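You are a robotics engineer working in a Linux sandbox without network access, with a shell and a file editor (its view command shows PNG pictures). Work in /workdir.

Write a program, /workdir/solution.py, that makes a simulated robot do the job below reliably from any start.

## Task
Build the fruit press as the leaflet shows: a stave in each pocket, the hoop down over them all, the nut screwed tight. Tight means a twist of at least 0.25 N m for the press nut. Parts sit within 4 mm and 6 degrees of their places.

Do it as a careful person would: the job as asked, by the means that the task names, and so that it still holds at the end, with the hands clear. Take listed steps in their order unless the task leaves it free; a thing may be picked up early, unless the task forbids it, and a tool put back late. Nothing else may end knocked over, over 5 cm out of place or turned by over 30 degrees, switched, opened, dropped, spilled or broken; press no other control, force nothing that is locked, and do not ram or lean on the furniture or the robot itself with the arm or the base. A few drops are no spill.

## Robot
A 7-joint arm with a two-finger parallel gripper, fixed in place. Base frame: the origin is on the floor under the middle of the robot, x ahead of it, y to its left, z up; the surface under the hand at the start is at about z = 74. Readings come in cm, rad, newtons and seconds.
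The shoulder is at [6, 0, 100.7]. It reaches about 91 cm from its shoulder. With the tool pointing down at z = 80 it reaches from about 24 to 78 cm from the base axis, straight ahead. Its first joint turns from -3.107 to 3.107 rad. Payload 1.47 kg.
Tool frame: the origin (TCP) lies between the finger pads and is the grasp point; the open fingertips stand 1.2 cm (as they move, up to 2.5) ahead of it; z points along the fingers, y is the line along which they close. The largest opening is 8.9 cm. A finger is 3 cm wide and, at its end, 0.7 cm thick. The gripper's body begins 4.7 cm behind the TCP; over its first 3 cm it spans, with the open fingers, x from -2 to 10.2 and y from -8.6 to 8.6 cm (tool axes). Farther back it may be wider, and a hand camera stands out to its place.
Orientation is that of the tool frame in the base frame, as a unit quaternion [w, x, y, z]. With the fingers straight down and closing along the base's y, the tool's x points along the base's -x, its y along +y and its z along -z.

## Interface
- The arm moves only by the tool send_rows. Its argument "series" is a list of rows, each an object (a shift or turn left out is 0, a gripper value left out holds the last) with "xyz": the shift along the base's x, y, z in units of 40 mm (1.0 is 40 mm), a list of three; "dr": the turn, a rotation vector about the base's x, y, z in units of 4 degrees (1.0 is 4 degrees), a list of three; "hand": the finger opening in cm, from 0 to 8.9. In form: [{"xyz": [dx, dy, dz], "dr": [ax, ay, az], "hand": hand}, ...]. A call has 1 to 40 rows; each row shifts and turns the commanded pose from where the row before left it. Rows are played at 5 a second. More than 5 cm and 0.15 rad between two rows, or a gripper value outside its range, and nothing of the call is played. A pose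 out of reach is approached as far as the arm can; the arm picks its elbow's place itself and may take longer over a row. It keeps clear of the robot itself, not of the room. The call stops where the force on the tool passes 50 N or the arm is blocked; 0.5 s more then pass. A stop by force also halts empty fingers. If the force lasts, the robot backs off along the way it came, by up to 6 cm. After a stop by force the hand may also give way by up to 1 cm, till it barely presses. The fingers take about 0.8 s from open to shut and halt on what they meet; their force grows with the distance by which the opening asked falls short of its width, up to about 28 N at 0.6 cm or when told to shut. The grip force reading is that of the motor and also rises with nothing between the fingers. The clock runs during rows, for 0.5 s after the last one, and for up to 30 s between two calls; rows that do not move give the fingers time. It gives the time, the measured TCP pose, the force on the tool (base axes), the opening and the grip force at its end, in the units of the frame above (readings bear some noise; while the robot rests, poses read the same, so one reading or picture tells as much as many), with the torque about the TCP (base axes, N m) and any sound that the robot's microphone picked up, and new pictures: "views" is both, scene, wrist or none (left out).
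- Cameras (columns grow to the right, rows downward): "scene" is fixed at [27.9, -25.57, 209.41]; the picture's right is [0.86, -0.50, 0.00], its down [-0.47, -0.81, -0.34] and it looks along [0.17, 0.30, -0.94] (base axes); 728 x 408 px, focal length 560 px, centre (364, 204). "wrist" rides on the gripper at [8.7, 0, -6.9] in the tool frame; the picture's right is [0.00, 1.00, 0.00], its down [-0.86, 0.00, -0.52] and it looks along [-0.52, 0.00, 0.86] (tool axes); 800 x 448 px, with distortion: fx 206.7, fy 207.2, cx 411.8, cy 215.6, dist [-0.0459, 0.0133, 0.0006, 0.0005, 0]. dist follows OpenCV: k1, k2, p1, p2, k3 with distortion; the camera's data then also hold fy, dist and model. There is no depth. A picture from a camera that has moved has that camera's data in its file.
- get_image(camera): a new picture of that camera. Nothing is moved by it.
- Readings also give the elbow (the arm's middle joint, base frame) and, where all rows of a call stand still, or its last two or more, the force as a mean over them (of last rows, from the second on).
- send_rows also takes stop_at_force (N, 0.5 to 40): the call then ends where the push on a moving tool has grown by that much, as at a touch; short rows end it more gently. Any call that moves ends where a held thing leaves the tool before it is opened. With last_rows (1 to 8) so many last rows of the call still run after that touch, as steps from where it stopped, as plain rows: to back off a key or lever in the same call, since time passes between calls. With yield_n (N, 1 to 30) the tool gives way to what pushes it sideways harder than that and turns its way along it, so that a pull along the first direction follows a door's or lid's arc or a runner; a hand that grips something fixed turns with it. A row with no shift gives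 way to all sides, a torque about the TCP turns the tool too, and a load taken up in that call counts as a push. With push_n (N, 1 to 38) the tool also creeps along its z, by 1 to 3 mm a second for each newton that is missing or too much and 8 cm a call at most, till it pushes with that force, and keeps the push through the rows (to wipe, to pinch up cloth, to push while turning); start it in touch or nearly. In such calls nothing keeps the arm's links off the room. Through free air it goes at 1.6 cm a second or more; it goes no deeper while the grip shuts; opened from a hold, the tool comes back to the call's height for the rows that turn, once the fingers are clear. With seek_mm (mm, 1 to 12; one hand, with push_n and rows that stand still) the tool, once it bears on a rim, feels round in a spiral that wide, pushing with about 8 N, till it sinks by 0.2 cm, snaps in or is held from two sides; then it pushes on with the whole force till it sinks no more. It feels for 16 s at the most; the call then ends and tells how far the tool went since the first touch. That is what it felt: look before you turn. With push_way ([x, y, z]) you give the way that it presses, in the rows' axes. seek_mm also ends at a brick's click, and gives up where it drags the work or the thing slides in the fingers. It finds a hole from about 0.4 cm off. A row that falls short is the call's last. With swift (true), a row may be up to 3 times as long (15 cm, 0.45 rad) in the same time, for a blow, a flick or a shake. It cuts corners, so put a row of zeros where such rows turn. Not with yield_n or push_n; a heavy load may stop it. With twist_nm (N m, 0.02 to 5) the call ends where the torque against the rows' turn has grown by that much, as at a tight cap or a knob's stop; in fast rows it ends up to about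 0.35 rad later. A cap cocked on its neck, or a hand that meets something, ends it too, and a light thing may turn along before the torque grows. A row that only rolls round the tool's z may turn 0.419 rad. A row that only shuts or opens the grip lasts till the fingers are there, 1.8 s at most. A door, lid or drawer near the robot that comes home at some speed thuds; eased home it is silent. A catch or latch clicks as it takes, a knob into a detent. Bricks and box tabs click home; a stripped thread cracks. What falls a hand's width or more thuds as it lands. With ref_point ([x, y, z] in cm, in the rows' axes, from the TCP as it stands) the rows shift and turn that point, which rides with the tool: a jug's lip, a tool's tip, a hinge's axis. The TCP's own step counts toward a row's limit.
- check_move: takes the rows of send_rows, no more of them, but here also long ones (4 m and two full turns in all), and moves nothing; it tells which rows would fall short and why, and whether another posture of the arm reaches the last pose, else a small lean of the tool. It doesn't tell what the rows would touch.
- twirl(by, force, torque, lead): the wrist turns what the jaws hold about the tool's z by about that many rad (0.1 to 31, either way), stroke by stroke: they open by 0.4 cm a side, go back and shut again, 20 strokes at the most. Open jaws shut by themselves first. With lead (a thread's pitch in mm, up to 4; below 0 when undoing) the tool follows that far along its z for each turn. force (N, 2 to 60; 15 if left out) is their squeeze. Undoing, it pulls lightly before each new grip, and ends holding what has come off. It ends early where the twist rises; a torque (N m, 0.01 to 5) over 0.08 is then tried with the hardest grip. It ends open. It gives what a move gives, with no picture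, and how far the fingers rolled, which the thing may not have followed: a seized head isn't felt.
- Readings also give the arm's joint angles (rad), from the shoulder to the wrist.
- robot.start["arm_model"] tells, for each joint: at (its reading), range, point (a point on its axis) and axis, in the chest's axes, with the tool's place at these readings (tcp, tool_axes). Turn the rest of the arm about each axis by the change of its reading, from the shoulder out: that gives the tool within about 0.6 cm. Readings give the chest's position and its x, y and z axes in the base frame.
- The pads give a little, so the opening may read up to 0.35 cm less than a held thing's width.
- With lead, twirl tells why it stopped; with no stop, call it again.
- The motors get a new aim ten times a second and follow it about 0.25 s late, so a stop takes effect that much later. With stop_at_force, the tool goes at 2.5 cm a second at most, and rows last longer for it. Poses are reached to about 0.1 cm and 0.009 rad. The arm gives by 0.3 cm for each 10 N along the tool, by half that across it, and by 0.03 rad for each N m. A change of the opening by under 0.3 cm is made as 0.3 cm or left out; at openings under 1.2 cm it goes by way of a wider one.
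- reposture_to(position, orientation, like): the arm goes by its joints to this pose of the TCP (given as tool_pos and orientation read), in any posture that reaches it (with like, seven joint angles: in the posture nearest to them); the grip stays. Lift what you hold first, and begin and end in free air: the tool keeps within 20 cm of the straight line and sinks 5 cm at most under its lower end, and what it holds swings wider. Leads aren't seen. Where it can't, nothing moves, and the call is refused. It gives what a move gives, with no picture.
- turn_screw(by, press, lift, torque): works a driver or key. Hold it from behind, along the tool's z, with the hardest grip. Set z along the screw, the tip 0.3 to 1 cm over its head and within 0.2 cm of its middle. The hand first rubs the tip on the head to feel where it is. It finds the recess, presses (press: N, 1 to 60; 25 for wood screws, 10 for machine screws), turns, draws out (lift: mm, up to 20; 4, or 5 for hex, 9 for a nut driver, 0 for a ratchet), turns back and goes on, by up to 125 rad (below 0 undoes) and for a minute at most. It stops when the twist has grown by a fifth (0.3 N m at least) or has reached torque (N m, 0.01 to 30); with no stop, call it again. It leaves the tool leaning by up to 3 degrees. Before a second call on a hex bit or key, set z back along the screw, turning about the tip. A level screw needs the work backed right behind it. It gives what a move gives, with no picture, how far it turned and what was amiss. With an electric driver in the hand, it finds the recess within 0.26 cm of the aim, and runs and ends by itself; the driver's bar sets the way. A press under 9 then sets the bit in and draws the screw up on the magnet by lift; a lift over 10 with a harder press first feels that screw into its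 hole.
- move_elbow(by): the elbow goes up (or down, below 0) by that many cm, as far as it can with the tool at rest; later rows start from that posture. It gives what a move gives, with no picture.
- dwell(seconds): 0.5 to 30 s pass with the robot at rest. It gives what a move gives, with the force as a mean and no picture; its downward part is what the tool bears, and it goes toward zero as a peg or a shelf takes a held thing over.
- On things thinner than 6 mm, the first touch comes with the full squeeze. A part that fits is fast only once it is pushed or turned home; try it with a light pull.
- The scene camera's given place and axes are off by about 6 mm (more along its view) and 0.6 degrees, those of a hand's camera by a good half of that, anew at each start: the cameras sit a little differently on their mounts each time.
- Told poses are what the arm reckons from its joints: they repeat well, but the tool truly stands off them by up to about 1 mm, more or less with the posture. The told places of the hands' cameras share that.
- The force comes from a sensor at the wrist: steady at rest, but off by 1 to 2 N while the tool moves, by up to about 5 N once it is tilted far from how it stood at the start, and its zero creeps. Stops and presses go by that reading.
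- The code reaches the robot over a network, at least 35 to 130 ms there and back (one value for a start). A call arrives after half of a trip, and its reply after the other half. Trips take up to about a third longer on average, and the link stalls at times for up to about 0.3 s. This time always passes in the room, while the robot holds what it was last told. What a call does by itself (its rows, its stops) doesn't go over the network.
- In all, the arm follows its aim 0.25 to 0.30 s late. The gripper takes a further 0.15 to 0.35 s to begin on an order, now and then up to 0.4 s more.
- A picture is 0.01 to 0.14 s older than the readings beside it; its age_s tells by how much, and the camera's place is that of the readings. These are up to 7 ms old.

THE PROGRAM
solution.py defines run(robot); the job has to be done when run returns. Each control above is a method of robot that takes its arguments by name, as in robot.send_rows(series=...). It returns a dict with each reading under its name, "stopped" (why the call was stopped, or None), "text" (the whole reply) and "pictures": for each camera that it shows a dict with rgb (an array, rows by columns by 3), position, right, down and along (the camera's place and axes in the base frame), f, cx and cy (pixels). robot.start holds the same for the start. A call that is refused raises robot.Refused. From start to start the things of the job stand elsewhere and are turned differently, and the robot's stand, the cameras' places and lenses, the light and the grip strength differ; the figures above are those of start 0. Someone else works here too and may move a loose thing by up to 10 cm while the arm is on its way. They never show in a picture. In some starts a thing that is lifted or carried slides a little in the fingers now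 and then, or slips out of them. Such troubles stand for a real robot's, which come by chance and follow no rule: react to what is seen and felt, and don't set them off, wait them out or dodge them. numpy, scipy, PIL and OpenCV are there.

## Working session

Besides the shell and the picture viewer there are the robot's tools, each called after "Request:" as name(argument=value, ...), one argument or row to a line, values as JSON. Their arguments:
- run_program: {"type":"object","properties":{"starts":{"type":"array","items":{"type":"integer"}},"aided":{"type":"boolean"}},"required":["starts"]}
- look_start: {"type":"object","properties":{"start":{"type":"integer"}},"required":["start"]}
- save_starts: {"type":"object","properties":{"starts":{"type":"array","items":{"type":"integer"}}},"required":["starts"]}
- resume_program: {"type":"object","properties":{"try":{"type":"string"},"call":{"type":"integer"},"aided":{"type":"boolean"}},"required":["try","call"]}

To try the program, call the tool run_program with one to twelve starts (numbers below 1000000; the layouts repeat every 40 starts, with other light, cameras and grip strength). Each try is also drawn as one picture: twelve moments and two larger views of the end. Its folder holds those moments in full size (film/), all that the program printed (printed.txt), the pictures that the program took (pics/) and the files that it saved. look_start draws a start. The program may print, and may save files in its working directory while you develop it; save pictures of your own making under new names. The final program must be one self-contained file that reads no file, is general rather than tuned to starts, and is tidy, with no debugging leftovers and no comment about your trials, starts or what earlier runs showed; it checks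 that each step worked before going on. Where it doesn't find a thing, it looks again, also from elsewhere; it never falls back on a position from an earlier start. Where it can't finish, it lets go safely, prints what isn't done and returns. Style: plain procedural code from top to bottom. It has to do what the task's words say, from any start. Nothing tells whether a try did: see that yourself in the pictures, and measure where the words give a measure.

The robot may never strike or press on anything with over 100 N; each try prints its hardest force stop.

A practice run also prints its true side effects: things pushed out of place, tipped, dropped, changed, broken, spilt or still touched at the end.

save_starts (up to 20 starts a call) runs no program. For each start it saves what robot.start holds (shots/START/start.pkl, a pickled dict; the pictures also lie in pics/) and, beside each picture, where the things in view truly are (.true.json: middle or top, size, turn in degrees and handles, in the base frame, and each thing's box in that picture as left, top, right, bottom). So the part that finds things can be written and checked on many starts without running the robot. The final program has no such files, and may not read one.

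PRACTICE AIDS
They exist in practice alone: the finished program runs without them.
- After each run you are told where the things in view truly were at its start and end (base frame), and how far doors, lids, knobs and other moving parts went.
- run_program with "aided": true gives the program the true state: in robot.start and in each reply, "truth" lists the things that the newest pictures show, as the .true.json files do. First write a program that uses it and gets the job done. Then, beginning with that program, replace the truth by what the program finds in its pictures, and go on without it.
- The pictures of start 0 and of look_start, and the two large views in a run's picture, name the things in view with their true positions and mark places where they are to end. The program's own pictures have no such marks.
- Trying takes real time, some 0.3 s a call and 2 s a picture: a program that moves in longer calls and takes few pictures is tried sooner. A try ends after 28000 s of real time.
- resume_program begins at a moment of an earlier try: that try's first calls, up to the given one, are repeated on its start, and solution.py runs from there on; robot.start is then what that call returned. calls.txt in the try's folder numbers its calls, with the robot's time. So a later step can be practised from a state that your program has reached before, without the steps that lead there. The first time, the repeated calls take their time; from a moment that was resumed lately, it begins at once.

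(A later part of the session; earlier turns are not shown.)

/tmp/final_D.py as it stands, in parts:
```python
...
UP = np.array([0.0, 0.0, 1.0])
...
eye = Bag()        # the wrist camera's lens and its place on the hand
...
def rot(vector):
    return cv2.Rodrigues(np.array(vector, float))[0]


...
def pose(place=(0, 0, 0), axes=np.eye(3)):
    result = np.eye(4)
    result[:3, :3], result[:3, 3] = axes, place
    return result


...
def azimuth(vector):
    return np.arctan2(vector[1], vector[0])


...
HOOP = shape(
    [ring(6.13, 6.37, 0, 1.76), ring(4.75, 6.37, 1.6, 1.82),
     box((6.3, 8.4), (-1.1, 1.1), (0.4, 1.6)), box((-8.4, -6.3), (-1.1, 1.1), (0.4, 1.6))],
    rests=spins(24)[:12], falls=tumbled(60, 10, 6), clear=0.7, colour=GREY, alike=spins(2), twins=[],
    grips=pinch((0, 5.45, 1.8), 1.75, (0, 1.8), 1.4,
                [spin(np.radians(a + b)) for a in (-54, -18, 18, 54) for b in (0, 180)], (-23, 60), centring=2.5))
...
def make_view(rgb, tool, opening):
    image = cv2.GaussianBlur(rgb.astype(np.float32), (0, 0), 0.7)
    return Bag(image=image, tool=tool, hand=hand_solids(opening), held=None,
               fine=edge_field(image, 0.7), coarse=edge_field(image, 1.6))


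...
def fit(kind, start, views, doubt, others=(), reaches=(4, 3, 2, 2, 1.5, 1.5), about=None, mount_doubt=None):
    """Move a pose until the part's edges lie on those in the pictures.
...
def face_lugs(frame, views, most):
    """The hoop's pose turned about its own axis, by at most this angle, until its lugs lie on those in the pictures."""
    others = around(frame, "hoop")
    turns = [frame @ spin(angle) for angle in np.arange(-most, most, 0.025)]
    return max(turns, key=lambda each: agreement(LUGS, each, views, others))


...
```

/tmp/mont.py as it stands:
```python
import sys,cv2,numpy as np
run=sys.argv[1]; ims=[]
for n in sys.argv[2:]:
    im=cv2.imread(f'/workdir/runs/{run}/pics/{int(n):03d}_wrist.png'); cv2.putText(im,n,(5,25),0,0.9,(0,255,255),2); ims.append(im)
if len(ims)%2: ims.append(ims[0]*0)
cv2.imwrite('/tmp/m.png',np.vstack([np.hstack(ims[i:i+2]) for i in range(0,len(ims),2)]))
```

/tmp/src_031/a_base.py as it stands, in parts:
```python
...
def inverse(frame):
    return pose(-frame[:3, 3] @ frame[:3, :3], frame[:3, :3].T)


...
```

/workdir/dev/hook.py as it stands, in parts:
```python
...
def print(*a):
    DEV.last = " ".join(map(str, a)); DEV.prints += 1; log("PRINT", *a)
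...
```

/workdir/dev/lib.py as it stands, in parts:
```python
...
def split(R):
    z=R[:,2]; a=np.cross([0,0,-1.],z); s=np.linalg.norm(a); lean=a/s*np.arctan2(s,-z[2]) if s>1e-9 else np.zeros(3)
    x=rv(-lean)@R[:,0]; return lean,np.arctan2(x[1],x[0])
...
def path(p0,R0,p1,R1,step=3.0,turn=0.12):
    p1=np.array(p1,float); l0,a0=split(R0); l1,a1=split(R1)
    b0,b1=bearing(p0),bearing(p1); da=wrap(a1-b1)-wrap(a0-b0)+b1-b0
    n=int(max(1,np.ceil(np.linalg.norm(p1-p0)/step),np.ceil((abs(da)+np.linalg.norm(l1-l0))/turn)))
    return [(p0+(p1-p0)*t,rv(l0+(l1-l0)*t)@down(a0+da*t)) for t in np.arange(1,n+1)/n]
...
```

View /tmp/m.png

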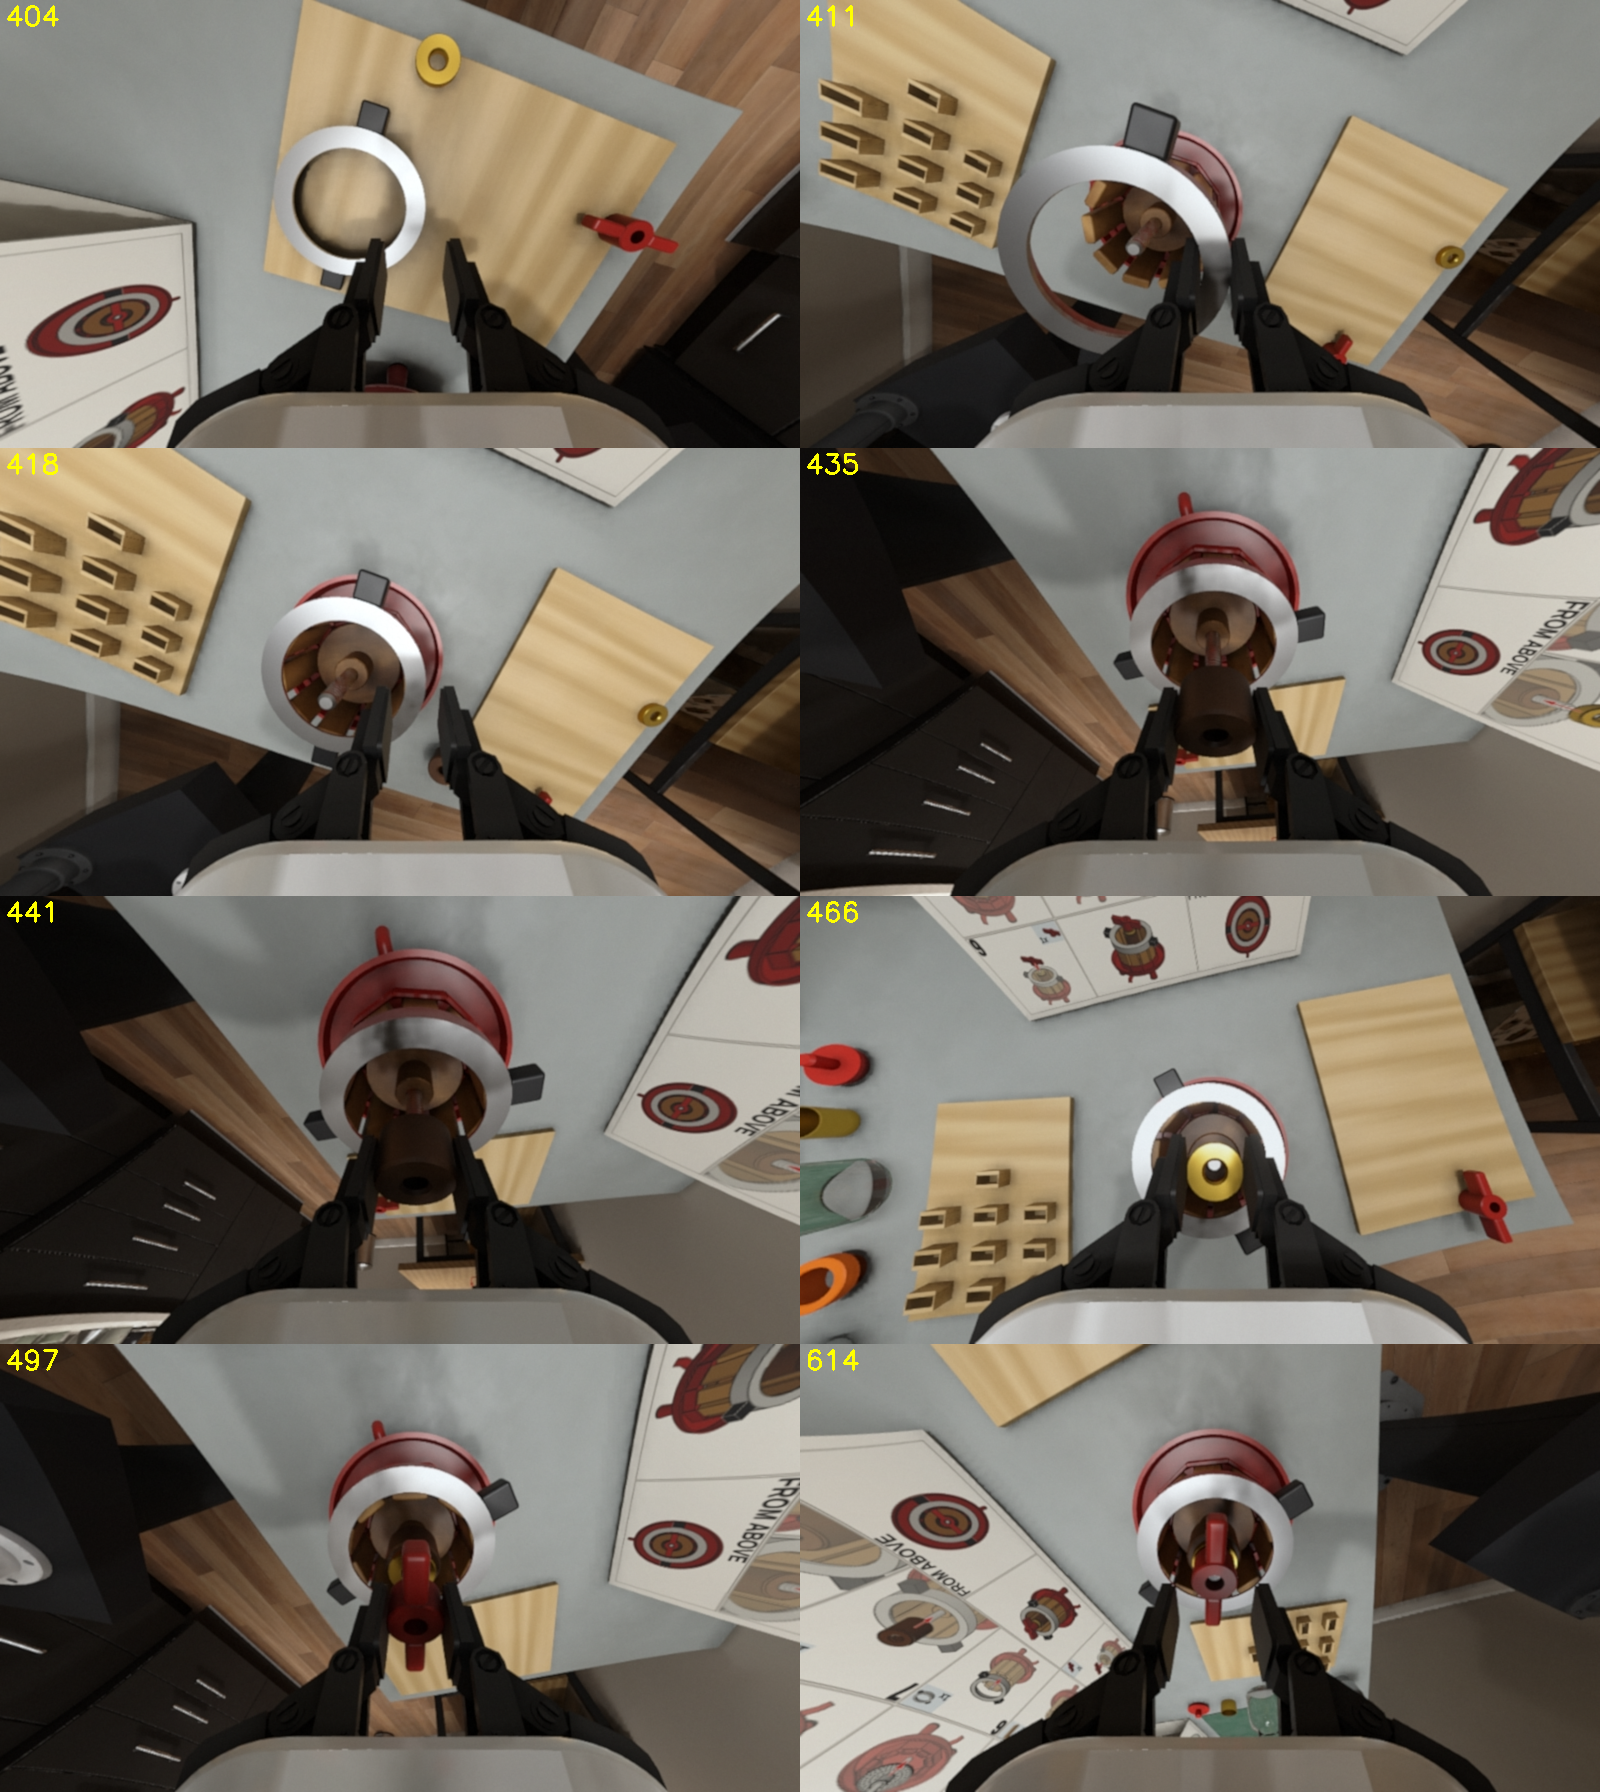

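```bash
cd /workdir; cat src/c_vision.py | sed -n 1,110p; cat runs/042_start809/pics/441_wrist.json; sed -n 400,470p runs/042_start809/calls.txt | paste - - - -
```

```text
# ---------------------------------------------------------------- seeing

def project(camera, points):
    """Pixels (columns, rows) of points; what is behind the camera lands outside the picture."""
    local = apply(inverse(camera).astype(points.dtype), points)
    depth = np.maximum(local[..., 2], 0.01)
    x, y = np.clip(local[..., 0] / depth, -3, 3), np.clip(local[..., 1] / depth, -3, 3)
    k1, k2, p1, p2 = eye.dist[:4]
    r2 = x * x + y * y
    scale = 1 + r2 * (k1 + k2 * r2) + 2 * p1 * y + 2 * p2 * x
    return np.stack([eye.f * (x * scale + p2 * r2) + eye.cx, eye.fy * (y * scale + p1 * r2) + eye.cy], -1)


def sample(image, pixels):
    pixels = pixels.astype(np.float32, copy=False)
    return cv2.remap(image, pixels, None, cv2.INTER_LINEAR)


def edge_field(image, blur):
    """Direction of the edge at each pixel as a doubled angle, of length near 1 on a clear edge."""
    gx, gy = cv2.Scharr(image, -1, 1, 0) / 32, cv2.Scharr(image, -1, 0, 1) / 32
    tensor = np.dstack([(gx * gx - gy * gy).sum(2), 2 * (gx * gy).sum(2), (gx * gx + gy * gy).sum(2)])
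    tensor = cv2.GaussianBlur(tensor, (0, 0), blur)
    return tensor[..., :2] / (tensor[..., 2:] + 4 * np.percentile(tensor[..., 2], 30) + 6)


def make_view(rgb, tool, opening):
    image = cv2.GaussianBlur(rgb.astype(np.float32), (0, 0), 0.7)
    return Bag(image=image, tool=tool, hand=hand_solids(opening), held=None,
               fine=edge_field(image, 0.7), coarse=edge_field(image, 1.6))


def facing(kind, viewer):
    """The edges and outlines that a part turns toward a viewer (all in the part's frame)."""
    edges = [kind.edges]
    for solid in kind.solids:
        if solid.round and np.hypot(*viewer[:2]) > solid.outer + 1 and solid.high - solid.low > 0.7:
            for side in (1, -1):
                angle = azimuth(viewer) + side * np.arccos(solid.outer / np.hypot(*viewer[:2]))
                foot = solid.outer * heading(angle)
                edges.append(line(foot + UP * solid.low, foot + UP * solid.high))
    edges = np.vstack(edges)
    return edges[~blocked(kind.solids, edges[:, :3], viewer)]


def in_sight(kind, points, view, others):
    """Which points of a part lie in the picture, hidden neither by the hand nor by other things."""
    camera = view.tool @ eye.mount
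    pixels = project(camera, points)
    seen = (pixels > 6).all(1) & (pixels < eye.size - (6, 65)).all(1)
    screens = [(view.hand, view.tool)] + [(other.kind.solids, other.pose) for other in others]
    if view.held and view.held.kind.solids is not kind.solids:
        screens.append((view.held.kind.solids, view.tool @ view.held.pose))
    for solids, place in screens:
        back = inverse(place)
        seen &= ~blocked(solids, apply(back, points), apply(back, camera[:3, 3]))
    return seen


def outline(kind, frame, view, others):
    """Those of a part's edges that a view shows, in the base frame."""
    edges = carried(frame, facing(kind, apply(inverse(frame), (view.tool @ eye.mount)[:3, 3])))
    return edges[in_sight(kind, edges[:, :3], view, others)]


def traced(camera, edges):
    """Pixels of the edge points and the edges' normals in the picture."""
    pixels = project(camera, edges[:, :3])
    along = project(camera, edges[:, :3] + 0.02 * edges[:, 3:]) - pixels
    along /= np.linalg.norm(along, axis=1, keepdims=True) + 1e-9
    return pixels, np.c_[-along[:, 1], along[:, 0]]


def doubled(normals):
    return np.c_[normals[:, 0] ** 2 - normals[:, 1] ** 2, 2 * normals[:, 0] * normals[:, 1]].astype(np.float32)


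def edge_offsets(image, pixels, normals, reach):
    """How far along its normal the nearest clear edge lies from each pixel, and how clear it is."""
    steps = np.arange(-2 * round(reach) - 3, 2 * round(reach) + 4) / 2
    spots = pixels[:, None] + steps[:, None] * normals[:, None]
    along = np.c_[normals[:, 1], -normals[:, 0]][:, None]
    profile = sum(sample(image, spots + k * along) for k in (-1.2, 0, 1.2)) / 3
    slope = np.linalg.norm(profile[:, 2:] - profile[:, :-2], axis=2)
    before, at, after = slope[:, :-2], slope[:, 1:-1], slope[:, 2:]
    steps = steps[2:-2]
    merit = ((at >= before) & (at > after)) * at / (at + 15) * np.exp(-(steps / reach) ** 2)
    best = np.arange(len(pixels)), merit.argmax(1)
    before, at, after = before[best], at[best], after[best]
    fraction = np.clip(0.5 * (after - before) / (2 * at - before - after + 1e-6), -0.5, 0.5)
    return steps[best[1]] + fraction / 2, (merit[best] > 0) * at ** 2 / (at ** 2 + 36)


def agreement(kind, frame, views, others=()):
    """From 0 to 1: how well the pictures show the part's edges at this pose."""
    marks = []
    for view in views:
        edges = outline(kind, frame, view, others)
        if len(edges):
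            pixels, normals = traced(view.tool @ eye.mount, edges)
            marks.append((sample(view.fine, pixels[None])[0] * doubled(normals)).sum(1))
    return sum(m.sum() for m in marks) / (sum(len(m) for m in marks) + 5)


def likeness(kind, frame, views, others):
    """Up to 1: whether a part at this pose has its own colour in the pictures, and sharper edges than a shadow."""
    points, sharpness, colours = apply(frame, kind.skin[::7]), [[0.0]], [np.ones((1, 3))]
    for view in views:
{"position": [49.9, 38.3, 96.09], "right": [0.8438, 0.5365, -0.0096], "down": [0.4086, -0.6308, 0.6597], "along": [0.3479, -0.5607, -0.7515], "f": 206.7, "cx": 411.8, "cy": 215.6, "fy": 207.2, "dist": [-0.0459, 0.0133, 0.0006, 0.0005, 0], "model": "radial", "age_s": 0.054}400 876.5 s get_image	401 881.1 s send_rows	402 882.4 s send_rows	403 884.6 s send_rows
404 886.1 s send_rows	405 890.0 s send_rows	406 891.5 s send_rows	407 893.2 s move_elbow
408 894.3 s send_rows	409 902.5 s send_rows	410 902.7 s get_image	411 905.0 s move_elbow
412 909.5 s send_rows	413 909.6 s get_image	414 911.1 s send_rows	415 914.0 s send_rows
416 914.0 s get_image	417 915.6 s send_rows	418 918.6 s send_rows	419 919.9 s send_rows
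420 921.1 s send_rows	421 923.1 s send_rows	422 924.6 s send_rows	423 930.7 s send_rows
424 930.8 s get_image	425 932.6 s send_rows	426 936.1 s send_rows	427 936.1 s get_image
428 938.2 s send_rows	429 939.4 s send_rows	430 941.7 s send_rows	431 944.1 s send_rows
432 948.1 s send_rows	433 949.5 s send_rows	434 950.9 s move_elbow	435 952.0 s send_rows
436 957.5 s send_rows	437 957.5 s get_image	438 958.9 s move_elbow	439 960.2 s send_rows
440 961.8 s reposture_to	441 965.1 s send_rows	442 965.2 s get_image	443 966.5 s send_rows
444 969.9 s send_rows	445 970.0 s get_image	446 971.6 s send_rows	447 974.4 s send_rows
448 975.7 s send_rows	449 977.1 s send_rows	450 978.6 s send_rows	451 979.9 s move_elbow
452 985.6 s send_rows	453 985.7 s get_image	454 987.5 s send_rows	455 990.2 s send_rows
456 990.3 s get_image	457 995.7 s send_rows	458 998.0 s send_rows	459 999.5 s send_rows
460 999.5 s get_image	461 1007.1 s send_rows	462 1009.8 s send_rows	463 1011.0 s send_rows
464 1012.3 s send_rows	465 1013.5 s send_rows	466 1015.5 s send_rows	467 1020.8 s send_rows
468 1022.5 s send_rows	469 1023.9 s send_rows	470 1024.0 s get_image	
```

```bash
cd /workdir; cat > /tmp/hy.py <<'EOF'
import sys,json,glob,os
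exec(open('/tmp/final_D.py').read())
def load(run,n):
    j=json.load(open(f'/workdir/runs/{run}/pics/{n:03d}_wrist.json')); rgb=cv2.imread(f'/workdir/runs/{run}/pics/{n:03d}_wrist.png')[...,::-1]
    eye.f,eye.fy,eye.cx,eye.cy,eye.dist,eye.size=j['f'],j['fy'],j['cx'],j['cy'],j['dist'],np.array([800,448])
    eye.mount=pose((8.7,0,-6.9),Rotation.from_matrix(np.array([[0,1,0],[-.857,0,-.515],[-.515,0,.857]]).T).as_matrix())
    cam=pose(j['position'],Rotation.from_matrix(np.c_[j['right'],j['down'],j['along']]).as_matrix())
    return make_view(rgb,cam@inverse(eye.mount),4.0)
if __name__=='__main__':
    run=sys.argv[1]; c=[float(x) for x in sys.argv[2:5]]
    for n in sys.argv[5:]:
        v=load(run,int(n)); f=pose((c[0],c[1],83.4),rot(UP*np.radians(c[2])))
        f,m=fit(HOOP,f,[v],(0.5,0.5,0.3,0.01,0.01,0.01),reaches=(10,8,5,4,3,2))
        f=face_lugs(f,[v],0.6)
        print(n,'tool',v.tool[:3,3].round(1),'fingers',v.tool[:3,2].round(2),'side',round(np.degrees(azimuth(v.tool[:3,0]))),'hoop',f[:3,3].round(2),round(np.degrees(azimuth(f[:3,0])),1),round(m,2))
EOF
python3 /tmp/hy.py 042_start809 55.2 29.8 47 418 435 441 466 470 497 504 614
```

```text
418 tool [59.9 27.2 91.7] fingers [ 0.11  0.24 -0.96] side 67 hoop [55.41 30.09 83.96] 47.4 0.87
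435 tool [55.1 30.  93. ] fingers [ 0.07 -0.11 -0.99] side 122 hoop [55.08 30.33 83.85] 47.4 0.7
441 tool [55.1 30.  90.9] fingers [ 0.09 -0.16 -0.98] side 123 hoop [55.03 30.37 83.79] 47.5 0.7
466 tool [54.5 29.5 92.5] fingers [ 0.51  0.32 -0.8 ] side 32 hoop [55.02 30.21 84.1 ] 61.2 0.76
470 tool [54.6 29.7 90.4] fingers [ 0.53  0.34 -0.78] side 33 hoop [55.01 30.2  84.09] 59.8 0.83
497 tool [55.2 30.  92.6] fingers [ 0. -0. -1.] side 117 hoop [54.83 30.6  84.02] 61.7 0.58
504 tool [55.  30.1 93.6] fingers [-0.01  0.   -1.  ] side -66 hoop [54.88 29.73 83.87] 60.6 0.71
614 tool [55.1 30.  93.5] fingers [-0.01  0.   -1.  ] side -66 hoop [54.9  29.73 83.83] 60.8 0.7
```

```bash
cd /workdir; python3 - <<'EOF'
import glob,os,json
run='042_start809'
L=[l.split() for l in open(f'runs/{run}/calls.txt')]
g=[(int(l[0]),l[1]) for l in L if l[3]=='get_image']
fs=sorted(glob.glob(f'runs/{run}/pics/*wrist.json'),key=lambda f:int(os.path.basename(f).split('_')[0]))
print(len(g),len(fs))
ns=[int(os.path.basename(f).split('_')[0]) for f in fs]
print(list(zip(g[-30:],ns[-31:-1])))
print(ns[:12],g[:12])
EOF
ls runs/042_start809/film; sed -n 376,432p runs/042_start809/calls.txt | paste - - - -
```

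```text
77 78
[((371, '820.2'), 404), ((378, '831.8'), 411), ((382, '839.3'), 418), ((384, '842.7'), 423), ((387, '846.6'), 425), ((394, '862.3'), 428), ((400, '876.5'), 435), ((410, '902.7'), 441), ((413, '909.6'), 452), ((416, '914.0'), 455), ((424, '930.8'), 458), ((427, '936.1'), 466), ((437, '957.5'), 470), ((442, '965.2'), 480), ((445, '970.0'), 485), ((453, '985.7'), 488), ((456, '990.3'), 497), ((460, '999.5'), 500), ((470, '1024.0'), 504), ((480, '1048.3'), 514), ((490, '1072.0'), 525), ((500, '1095.9'), 535), ((510, '1119.8'), 546), ((520, '1143.7'), 556), ((530, '1168.2'), 566), ((539, '1190.8'), 577), ((549, '1214.3'), 586), ((559, '1238.2'), 597), ((566, '1258.9'), 607), ((581, '1285.2'), 614)]
[0, 5, 8, 11, 16, 20, 23, 26, 29, 31, 34, 36] [(4, '9.3'), (6, '15.9'), (9, '20.8'), (12, '27.5'), (15, '34.1'), (18, '38.7'), (20, '45.0'), (22, '78.7'), (24, '82.0'), (26, '106.7'), (28, '109.9'), (35, '156.1')]
00_0s.png
01_27s.png
02_150s.png
03_189s.png
04_240s.png
05_337s.png
06_419s.png
07_580s.png
08_717s.png
09_885s.png
10_1213s.png
11_1289s.png
376 829.5 s send_rows	377 831.7 s send_rows	378 831.8 s get_image	379 833.5 s move_elbow
380 834.5 s send_rows	381 839.2 s send_rows	382 839.3 s get_image	383 842.6 s send_rows
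384 842.7 s get_image	385 844.1 s send_rows	386 846.5 s send_rows	387 846.6 s get_image
388 848.2 s send_rows	389 851.2 s send_rows	390 852.5 s send_rows	391 854.5 s send_rows
392 856.0 s send_rows	393 862.2 s send_rows	394 862.3 s get_image	395 869.0 s send_rows
396 870.2 s send_rows	397 871.5 s send_rows	398 872.8 s send_rows	399 876.4 s send_rows
400 876.5 s get_image	401 881.1 s send_rows	402 882.4 s send_rows	403 884.6 s send_rows
404 886.1 s send_rows	405 890.0 s send_rows	406 891.5 s send_rows	407 893.2 s move_elbow
408 894.3 s send_rows	409 902.5 s send_rows	410 902.7 s get_image	411 905.0 s move_elbow
412 909.5 s send_rows	413 909.6 s get_image	414 911.1 s send_rows	415 914.0 s send_rows
416 914.0 s get_image	417 915.6 s send_rows	418 918.6 s send_rows	419 919.9 s send_rows
420 921.1 s send_rows	421 923.1 s send_rows	422 924.6 s send_rows	423 930.7 s send_rows
424 930.8 s get_image	425 932.6 s send_rows	426 936.1 s send_rows	427 936.1 s get_image
428 938.2 s send_rows	429 939.4 s send_rows	430 941.7 s send_rows	431 944.1 s send_rows
432 948.1 s send_rows			
```

```bash
cd /workdir; cat > solution.py <<'EOF'
def run(robot):
    s = robot.start
    print({k: s[k] for k in ("tool_pos", "orientation", "force", "gripper_width", "stopped")})
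    r = robot.get_image(camera="wrist")
    print([(t["name"], t["centre"], t.get("turn")) for t in r.get("truth", []) if "hoop" in t["name"]])
EOF
```

```text
(no output)
```

Request:
resume_program(
  try="042_start809",
  call=406,
  aided=true,
)

```text
start 809: the program ran to its end; ended at 892 s after 1 calls; force stops 0; side effects: none; picture: runs/043_start809/film.png
truly, at the start (base frame, cm): press pan middle [54.6, 30.3, 81.3], turned -133.0 degrees; stave middle [21.9, 49.5, 78.8], turned 35.0 degrees; stave middle [25.6, 52.1, 78.8], turned 35.0 degrees; stave middle [29.3, 54.7, 78.8], turned 35.0 degrees; stave middle [25.6, 44.3, 78.8], turned 35.0 degrees; stave middle [29.3, 46.9, 78.8], turned 35.0 degrees; stave middle [33.0, 49.5, 78.8], turned 35.0 degrees; stave middle [29.3, 39.0, 78.8], turned 35.0 degrees; stave middle [33.0, 41.6, 78.8], turned 35.0 degrees; stave middle [36.7, 44.2, 78.8], turned 35.0 degrees; stave middle [36.7, 52.0, 78.8], turned 35.0 degrees; basket hoop middle [81.2, 18.1, 75.9], turned -46.0 degrees; strainer disc middle [68.9, 12.5, 75.7], turned -46.0 degrees; pressing plate middle [77.4, 3.8, 77.1], turned -46.0 degrees; spacer block middle [58.2, 11.4, 76.2], turned 67.0 degrees; thrust washer middle [87.7, 6.5, 75.4], turned 137.0 degrees
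truly, at the end (base frame, cm): press pan middle [54.6, 30.3, 81.3], turned -133.0 degrees; stave middle [50.1, 28.7, 81.2], turned 11.0 degrees; stave middle [58.7, 33.5, 81.2], turned -133.0 degrees; stave middle [60.3, 30.8, 81.2], turned 11.0 degrees; stave middle [57.7, 25.2, 81.2], turned -61.0 degrees; stave middle [54.6, 24.6, 81.2], turned -97.0 degrees; stave middle [51.6, 25.9, 81.2], turned -133.0 degrees; stave middle [59.9, 27.5, 81.2], turned -25.0 degrees; basket hoop middle [55.2, 29.7, 84.3], turned 48.0 degrees; pressing plate middle [55.2, 29.7, 80.9], turned -13.0 degrees; spacer block middle [55.2, 29.7, 84.6], turned -169.0 degrees; thrust washer middle [87.7, 6.5, 75.4], turned 137.0 degrees; press nut middle [67.5, -2.8, 76.2], turned 46.0 degrees; press parts board middle [76.1, 10.3, 74.5], turned -46.0 degrees; stave board middle [34.1, 50.2, 75.3], turned -55.0 degrees; press leaflet middle [78.2, 55.4, 87.3], turned -43.0 degrees
{'tool_pos': [55.16, 29.72, 92.67], 'orientation': [0.001, 0.484, 0.875, 0.002], 'force': [0.6, -1.1, -0.4], 'gripper_width': 2.05, 'stopped': None}
[('basket hoop', [55.2, 29.7, 84.3], None)]
```

Request:
resume_program(
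  try="042_start809",
  call=422,
)

```text
start 809: the program ran to its end; ended at 925 s after 1 calls; force stops 0; side effects: press washer is still touched; picture: runs/044_start809/film.png
truly, at the start (base frame, cm): press pan middle [54.6, 30.3, 81.3], turned -133.0 degrees; stave middle [21.9, 49.5, 78.8], turned 35.0 degrees; stave middle [25.6, 52.1, 78.8], turned 35.0 degrees; stave middle [29.3, 54.7, 78.8], turned 35.0 degrees; stave middle [25.6, 44.3, 78.8], turned 35.0 degrees; stave middle [29.3, 46.9, 78.8], turned 35.0 degrees; stave middle [33.0, 49.5, 78.8], turned 35.0 degrees; stave middle [29.3, 39.0, 78.8], turned 35.0 degrees; stave middle [33.0, 41.6, 78.8], turned 35.0 degrees; stave middle [36.7, 44.2, 78.8], turned 35.0 degrees; stave middle [36.7, 52.0, 78.8], turned 35.0 degrees; basket hoop middle [81.2, 18.1, 75.9], turned -46.0 degrees; strainer disc middle [68.9, 12.5, 75.7], turned -46.0 degrees; pressing plate middle [77.4, 3.8, 77.1], turned -46.0 degrees; spacer block middle [58.2, 11.4, 76.2], turned 67.0 degrees; thrust washer middle [87.7, 6.5, 75.4], turned 137.0 degrees
truly, at the end (base frame, cm): press pan middle [54.6, 30.3, 81.3], turned -133.0 degrees; stave middle [50.6, 31.9, 81.2], turned -25.0 degrees; stave middle [52.7, 34.2, 81.2], turned -61.0 degrees; stave middle [55.8, 34.9, 81.2], turned -97.0 degrees; stave middle [58.7, 33.5, 81.2], turned -133.0 degrees; stave middle [60.2, 30.8, 81.2], turned 11.0 degrees; basket hoop middle [54.9, 30.1, 84.3], turned 61.0 degrees; pressing plate middle [55.2, 29.7, 80.9], turned -13.0 degrees; spacer block middle [55.2, 29.7, 84.6], turned -169.0 degrees; thrust washer middle [87.6, 6.5, 76.5], turned 136.0 degrees; press nut middle [67.5,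 -2.8, 76.2], turned 46.0 degrees; press parts board middle [76.1, 10.3, 74.5], turned -46.0 degrees
{'tool_pos': [87.2, 6.53, 79.1], 'orientation': [0.0, 0.947, -0.001, 0.322], 'force': [0.4, -0.7, -1.1], 'gripper_width': 3.27, 'stopped': None}
[]
```

```bash
cd /workdir; python3 /tmp/hy.py 042_start809 55.2 29.8 47 452 455 458 2>&1 | tail -3; python3 /tmp/mont.py 042_start809 452 455 458 466
```

```text
452 tool [80.4  8.8 80.5] fingers [ 0.85 -0.28 -0.45] side -18 hoop [55.2 29.8 83.4] 12.6 0.0
455 tool [83.5  6.4 83.3] fingers [ 0.56  0.04 -0.83] side 5 hoop [55.2 29.8 83.4] 12.6 0.0
458 tool [82.9  6.7 83.6] fingers [ 0.61  0.01 -0.8 ] side 0 hoop [55.2 29.8 83.4] 12.6 0.0
```

View /tmp/m.png

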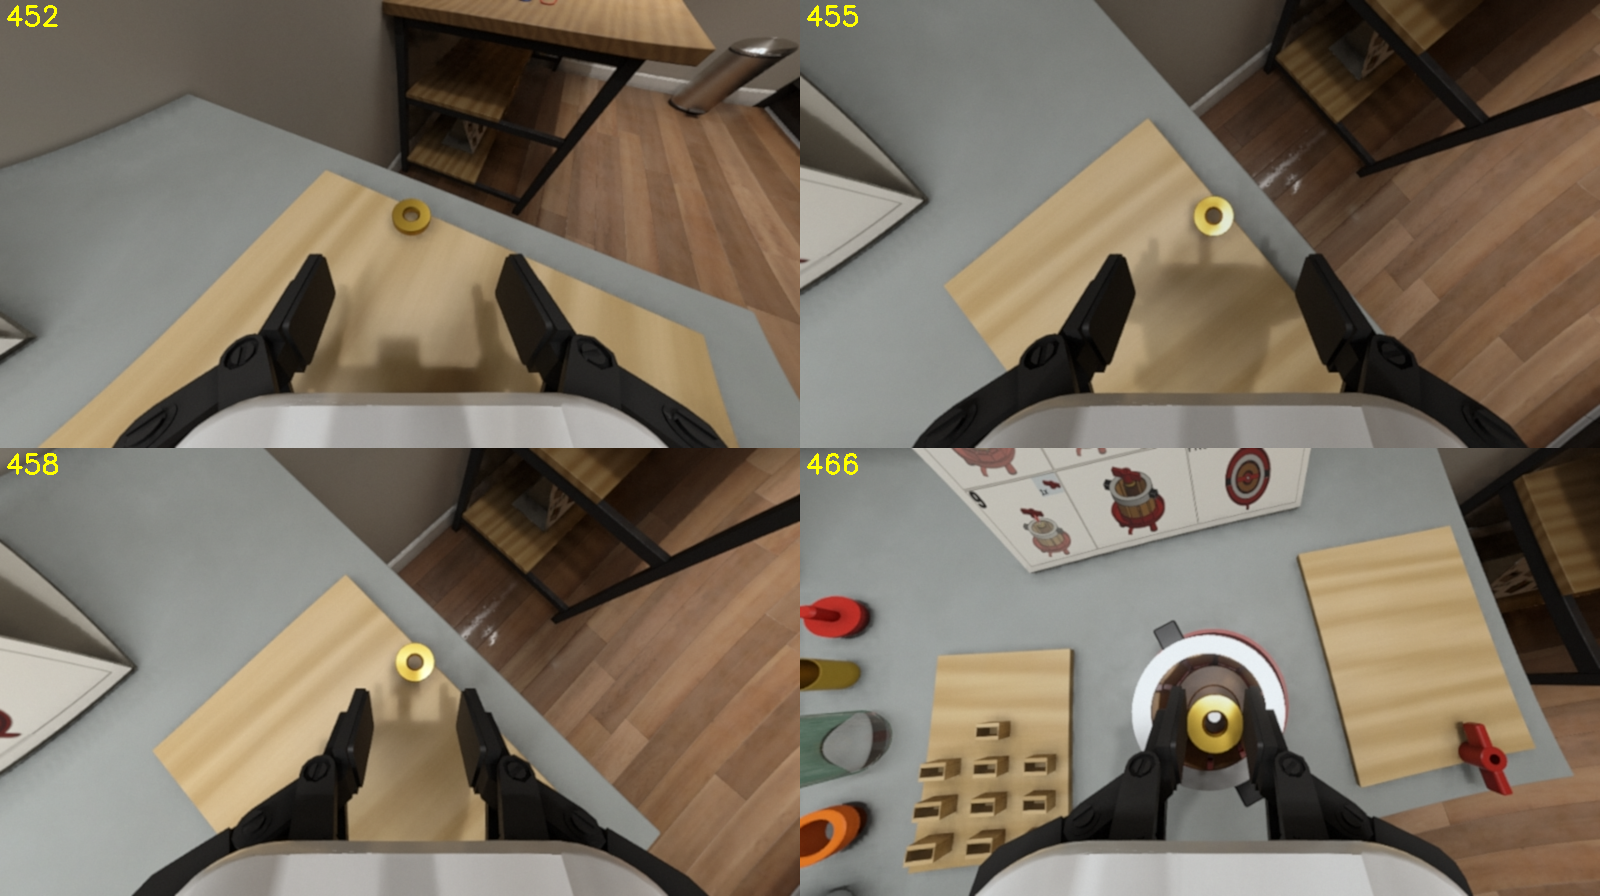

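```bash
cd /workdir; cat > solution.py <<'EOF'
import pickle
def run(robot):
    s = robot.start
    print({k: s[k] for k in ("tool_pos", "orientation", "force", "gripper_width", "stopped", "joint angles", "elbow")})
    r = robot.get_image(camera="scene")
    pickle.dump({k: v for k, v in s.items() if k != "pictures"}, open("s.pkl", "wb"))
EOF
```

```text
(no output)
```

Request:
resume_program(
  try="042_start809",
  call=409,
)

```text
start 809: the program ran to its end; ended at 903 s after 1 calls; force stops 0; side effects: none; picture: runs/045_start809/film.png
truly, at the start (base frame, cm): press pan middle [54.6, 30.3, 81.3], turned -133.0 degrees; stave middle [21.9, 49.5, 78.8], turned 35.0 degrees; stave middle [25.6, 52.1, 78.8], turned 35.0 degrees; stave middle [29.3, 54.7, 78.8], turned 35.0 degrees; stave middle [25.6, 44.3, 78.8], turned 35.0 degrees; stave middle [29.3, 46.9, 78.8], turned 35.0 degrees; stave middle [33.0, 49.5, 78.8], turned 35.0 degrees; stave middle [29.3, 39.0, 78.8], turned 35.0 degrees; stave middle [33.0, 41.6, 78.8], turned 35.0 degrees; stave middle [36.7, 44.2, 78.8], turned 35.0 degrees; stave middle [36.7, 52.0, 78.8], turned 35.0 degrees; basket hoop middle [81.2, 18.1, 75.9], turned -46.0 degrees; strainer disc middle [68.9, 12.5, 75.7], turned -46.0 degrees; pressing plate middle [77.4, 3.8, 77.1], turned -46.0 degrees; spacer block middle [58.2, 11.4, 76.2], turned 67.0 degrees; thrust washer middle [87.7, 6.5, 75.4], turned 137.0 degrees
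truly, at the end (base frame, cm): press pan middle [54.6, 30.3, 81.3], turned -133.0 degrees; stave middle [52.7, 34.3, 81.2], turned -61.0 degrees; stave middle [55.8, 34.9, 81.2], turned -97.0 degrees; stave middle [58.7, 33.5, 81.2], turned -133.0 degrees; stave middle [60.3, 30.8, 81.2], turned 11.0 degrees; stave middle [59.9, 27.5, 81.2], turned -25.0 degrees; basket hoop middle [55.2, 29.7, 84.3], turned 48.0 degrees; pressing plate middle [55.2, 29.7, 80.9], turned -13.0 degrees; spacer block middle [55.2, 29.7, 84.6], turned -169.0 degrees; thrust washer middle [87.7, 6.5, 75.4], turned 137.0 degrees; press nut middle [67.5, -2.8, 76.2], turned 46.0 degrees; press parts board middle [76.1, 10.3, 74.5], turned -46.0 degrees
{'tool_pos': [80.48, 8.64, 80.54], 'orientation': [0.084, 0.842, -0.133, 0.517], 'force': [0.5, -0.4, -0.7], 'gripper_width': 8.88, 'stopped': None, 'joint angles': [0.916, 1.307, -1.011, 1.672, 0.044, -0.269, 1.131], 'elbow': [27.2, 20.29, 105.59]}
```

Request:
resume_program(
  try="042_start809",
  call=411,
)

```text
start 809: the program ran to its end; ended at 905 s after 1 calls; force stops 0; side effects: press hoop is still touched; picture: runs/046_start809/film.png
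truly, at the start (base frame, cm): press pan middle [54.6, 30.3, 81.3], turned -133.0 degrees; stave middle [21.9, 49.5, 78.8], turned 35.0 degrees; stave middle [25.6, 52.1, 78.8], turned 35.0 degrees; stave middle [29.3, 54.7, 78.8], turned 35.0 degrees; stave middle [25.6, 44.3, 78.8], turned 35.0 degrees; stave middle [29.3, 46.9, 78.8], turned 35.0 degrees; stave middle [33.0, 49.5, 78.8], turned 35.0 degrees; stave middle [29.3, 39.0, 78.8], turned 35.0 degrees; stave middle [33.0, 41.6, 78.8], turned 35.0 degrees; stave middle [36.7, 44.2, 78.8], turned 35.0 degrees; stave middle [36.7, 52.0, 78.8], turned 35.0 degrees; basket hoop middle [81.2, 18.1, 75.9], turned -46.0 degrees; strainer disc middle [68.9, 12.5, 75.7], turned -46.0 degrees; pressing plate middle [77.4, 3.8, 77.1], turned -46.0 degrees; spacer block middle [58.2, 11.4, 76.2], turned 67.0 degrees; thrust washer middle [87.7, 6.5, 75.4], turned 137.0 degrees
truly, at the end (base frame, cm): press pan middle [54.6, 30.3, 81.3], turned -133.0 degrees; stave middle [50.5, 31.9, 81.2], turned -25.0 degrees; stave middle [52.5, 34.4, 81.2], turned -61.0 degrees; stave middle [55.8, 34.9, 81.2], turned -97.0 degrees; stave middle [58.7, 33.5, 81.2], turned -133.0 degrees; stave middle [60.1, 30.8, 81.2], turned 11.0 degrees; stave middle [54.6, 24.9, 81.2], turned -97.0 degrees; basket hoop middle [54.8, 30.7, 84.9], turned 65.0 degrees; pressing plate middle [55.2, 29.7, 80.9], turned -13.0 degrees; spacer block middle [55.2, 29.7, 84.6], turned -169.0 degrees; thrust washer middle [87.7, 6.5, 75.4], turned 137.0 degrees; press nut middle [67.5, -2.8, 76.2], turned 46.0 degrees; press parts board middle [76.1, 10.3, 74.5], turned -46.0 degrees
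{'tool_pos': [80.58, 8.48, 80.54], 'orientation': [0.084, 0.841, -0.136, 0.517], 'force': [0.1, -0.4, -0.9], 'gripper_width': 8.88, 'stopped': None, 'joint angles': [0.658, 1.192, -0.449, 1.37, 1.293, -0.435, -0.464], 'elbow': [30.29, 15.89, 107.09]}
```

```bash
cd /workdir; python3 - <<'EOF'
import pickle,numpy as np
s=pickle.load(open('runs/045_start809/s.pkl','rb'))
for k,v in s['arm_model'].items(): print(k,np.round(v,2).tolist() if k!='note' else v)
print(s['chest position'])
import cv2,glob
fs=sorted(glob.glob('runs/045_start809/pics/*scene.png'))+sorted(glob.glob('runs/046_start809/pics/*scene.png')); print(fs)
ims=[cv2.resize(cv2.imread(f)[60:408,150:600],None,fx=1.8,fy=1.8,interpolation=cv2.INTER_CUBIC) for f in fs]
cv2.imwrite('/tmp/m.png',np.hstack(ims[-2:]))
EOF
```

```text
at [1.54, -0.64, -1.25, 1.98, -0.61, 1.43, -2.68]
range [[-3.05, 3.05], [-2.02, 2.06], [-3.05, 3.05], [-0.05, 3.16], [-3.05, 3.05], [-1.66, 3.11], [-3.05, 3.05]]
point [[6.0, 0.0, 0.0], [6.0, 0.0, 0.0], [5.37, -17.49, 23.5], [10.39, -16.32, 24.5], [43.54, -4.81, 25.93], [43.54, -4.81, 25.93], [50.35, -1.44, 16.23]]
axis [[0.0, 0.0, 1.0], [-1.0, 0.04, 0.0], [-0.02, -0.6, 0.8], [-0.29, 0.77, 0.57], [0.89, 0.44, -0.14], [-0.44, 0.9, -0.0], [0.0, -0.0, -1.0]]Traceback (most recent call last):
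  File "<stdin>", line 3, in <module>
    return _wrapfunc(a, 'round', decimals=decimals, out=out)
    return _wrapit(obj, method, *args, **kwds)
    result = getattr(arr, method)(*args, **kwds)
numpy._core._exceptions._UFuncOutputCastingError: Cannot cast ufunc 'multiply' output from dtype('float64') to dtype('bool') with casting rule 'same_kind'
```

View /tmp/m.png

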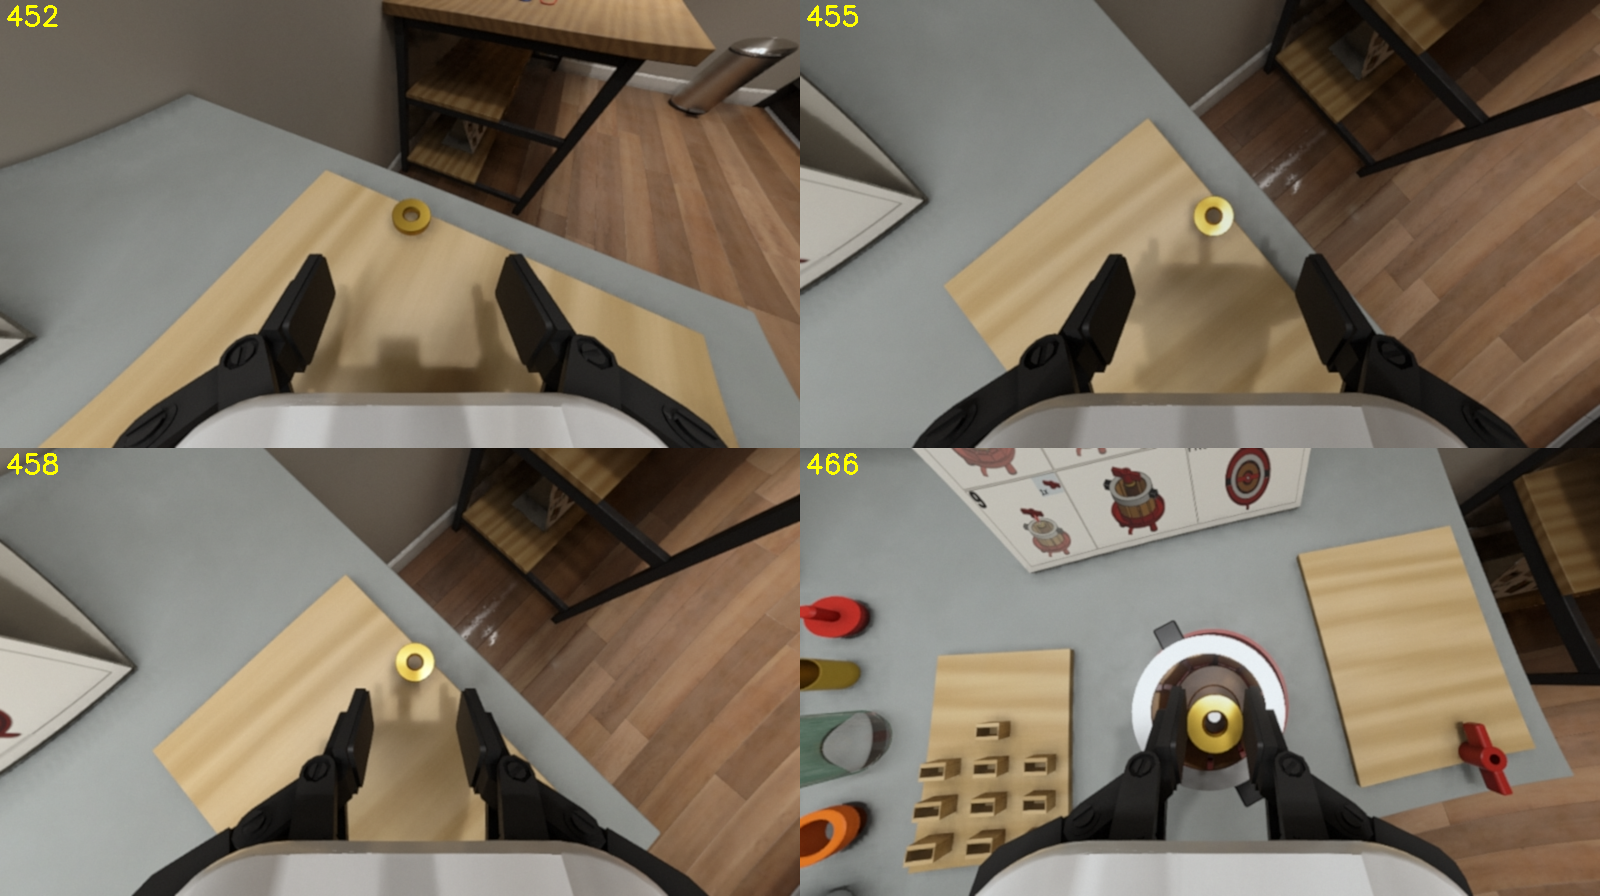

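```bash
cd /workdir; python3 - <<'EOF'
import pickle,numpy as np
s=pickle.load(open('runs/045_start809/s.pkl','rb'))
print({k:v for k,v in s['arm_model'].items() if k not in('at','range','point','axis')})
import cv2,glob
fs=sorted(glob.glob('runs/045_start809/pics/*scene.png'))+sorted(glob.glob('runs/046_start809/pics/*scene.png')); print(fs)
ims=[cv2.resize(cv2.imread(f)[120:408,200:600],None,fx=2,fy=2,interpolation=cv2.INTER_CUBIC) for f in fs]
cv2.imwrite('/tmp/m.png',np.hstack(ims[-2:]))
EOF
```

```text
{'slides': [False, False, False, False, False, False, False], 'tcp': [50.35, -1.44, 1.25], 'tool_axes': [[-1.0, -0.0003, 0.0], [-0.0003, 1.0, -0.0003], [0.0, -0.0003, -1.0]]}
['runs/045_start809/pics/454_scene.png', 'runs/046_start809/pics/457_scene.png']
```

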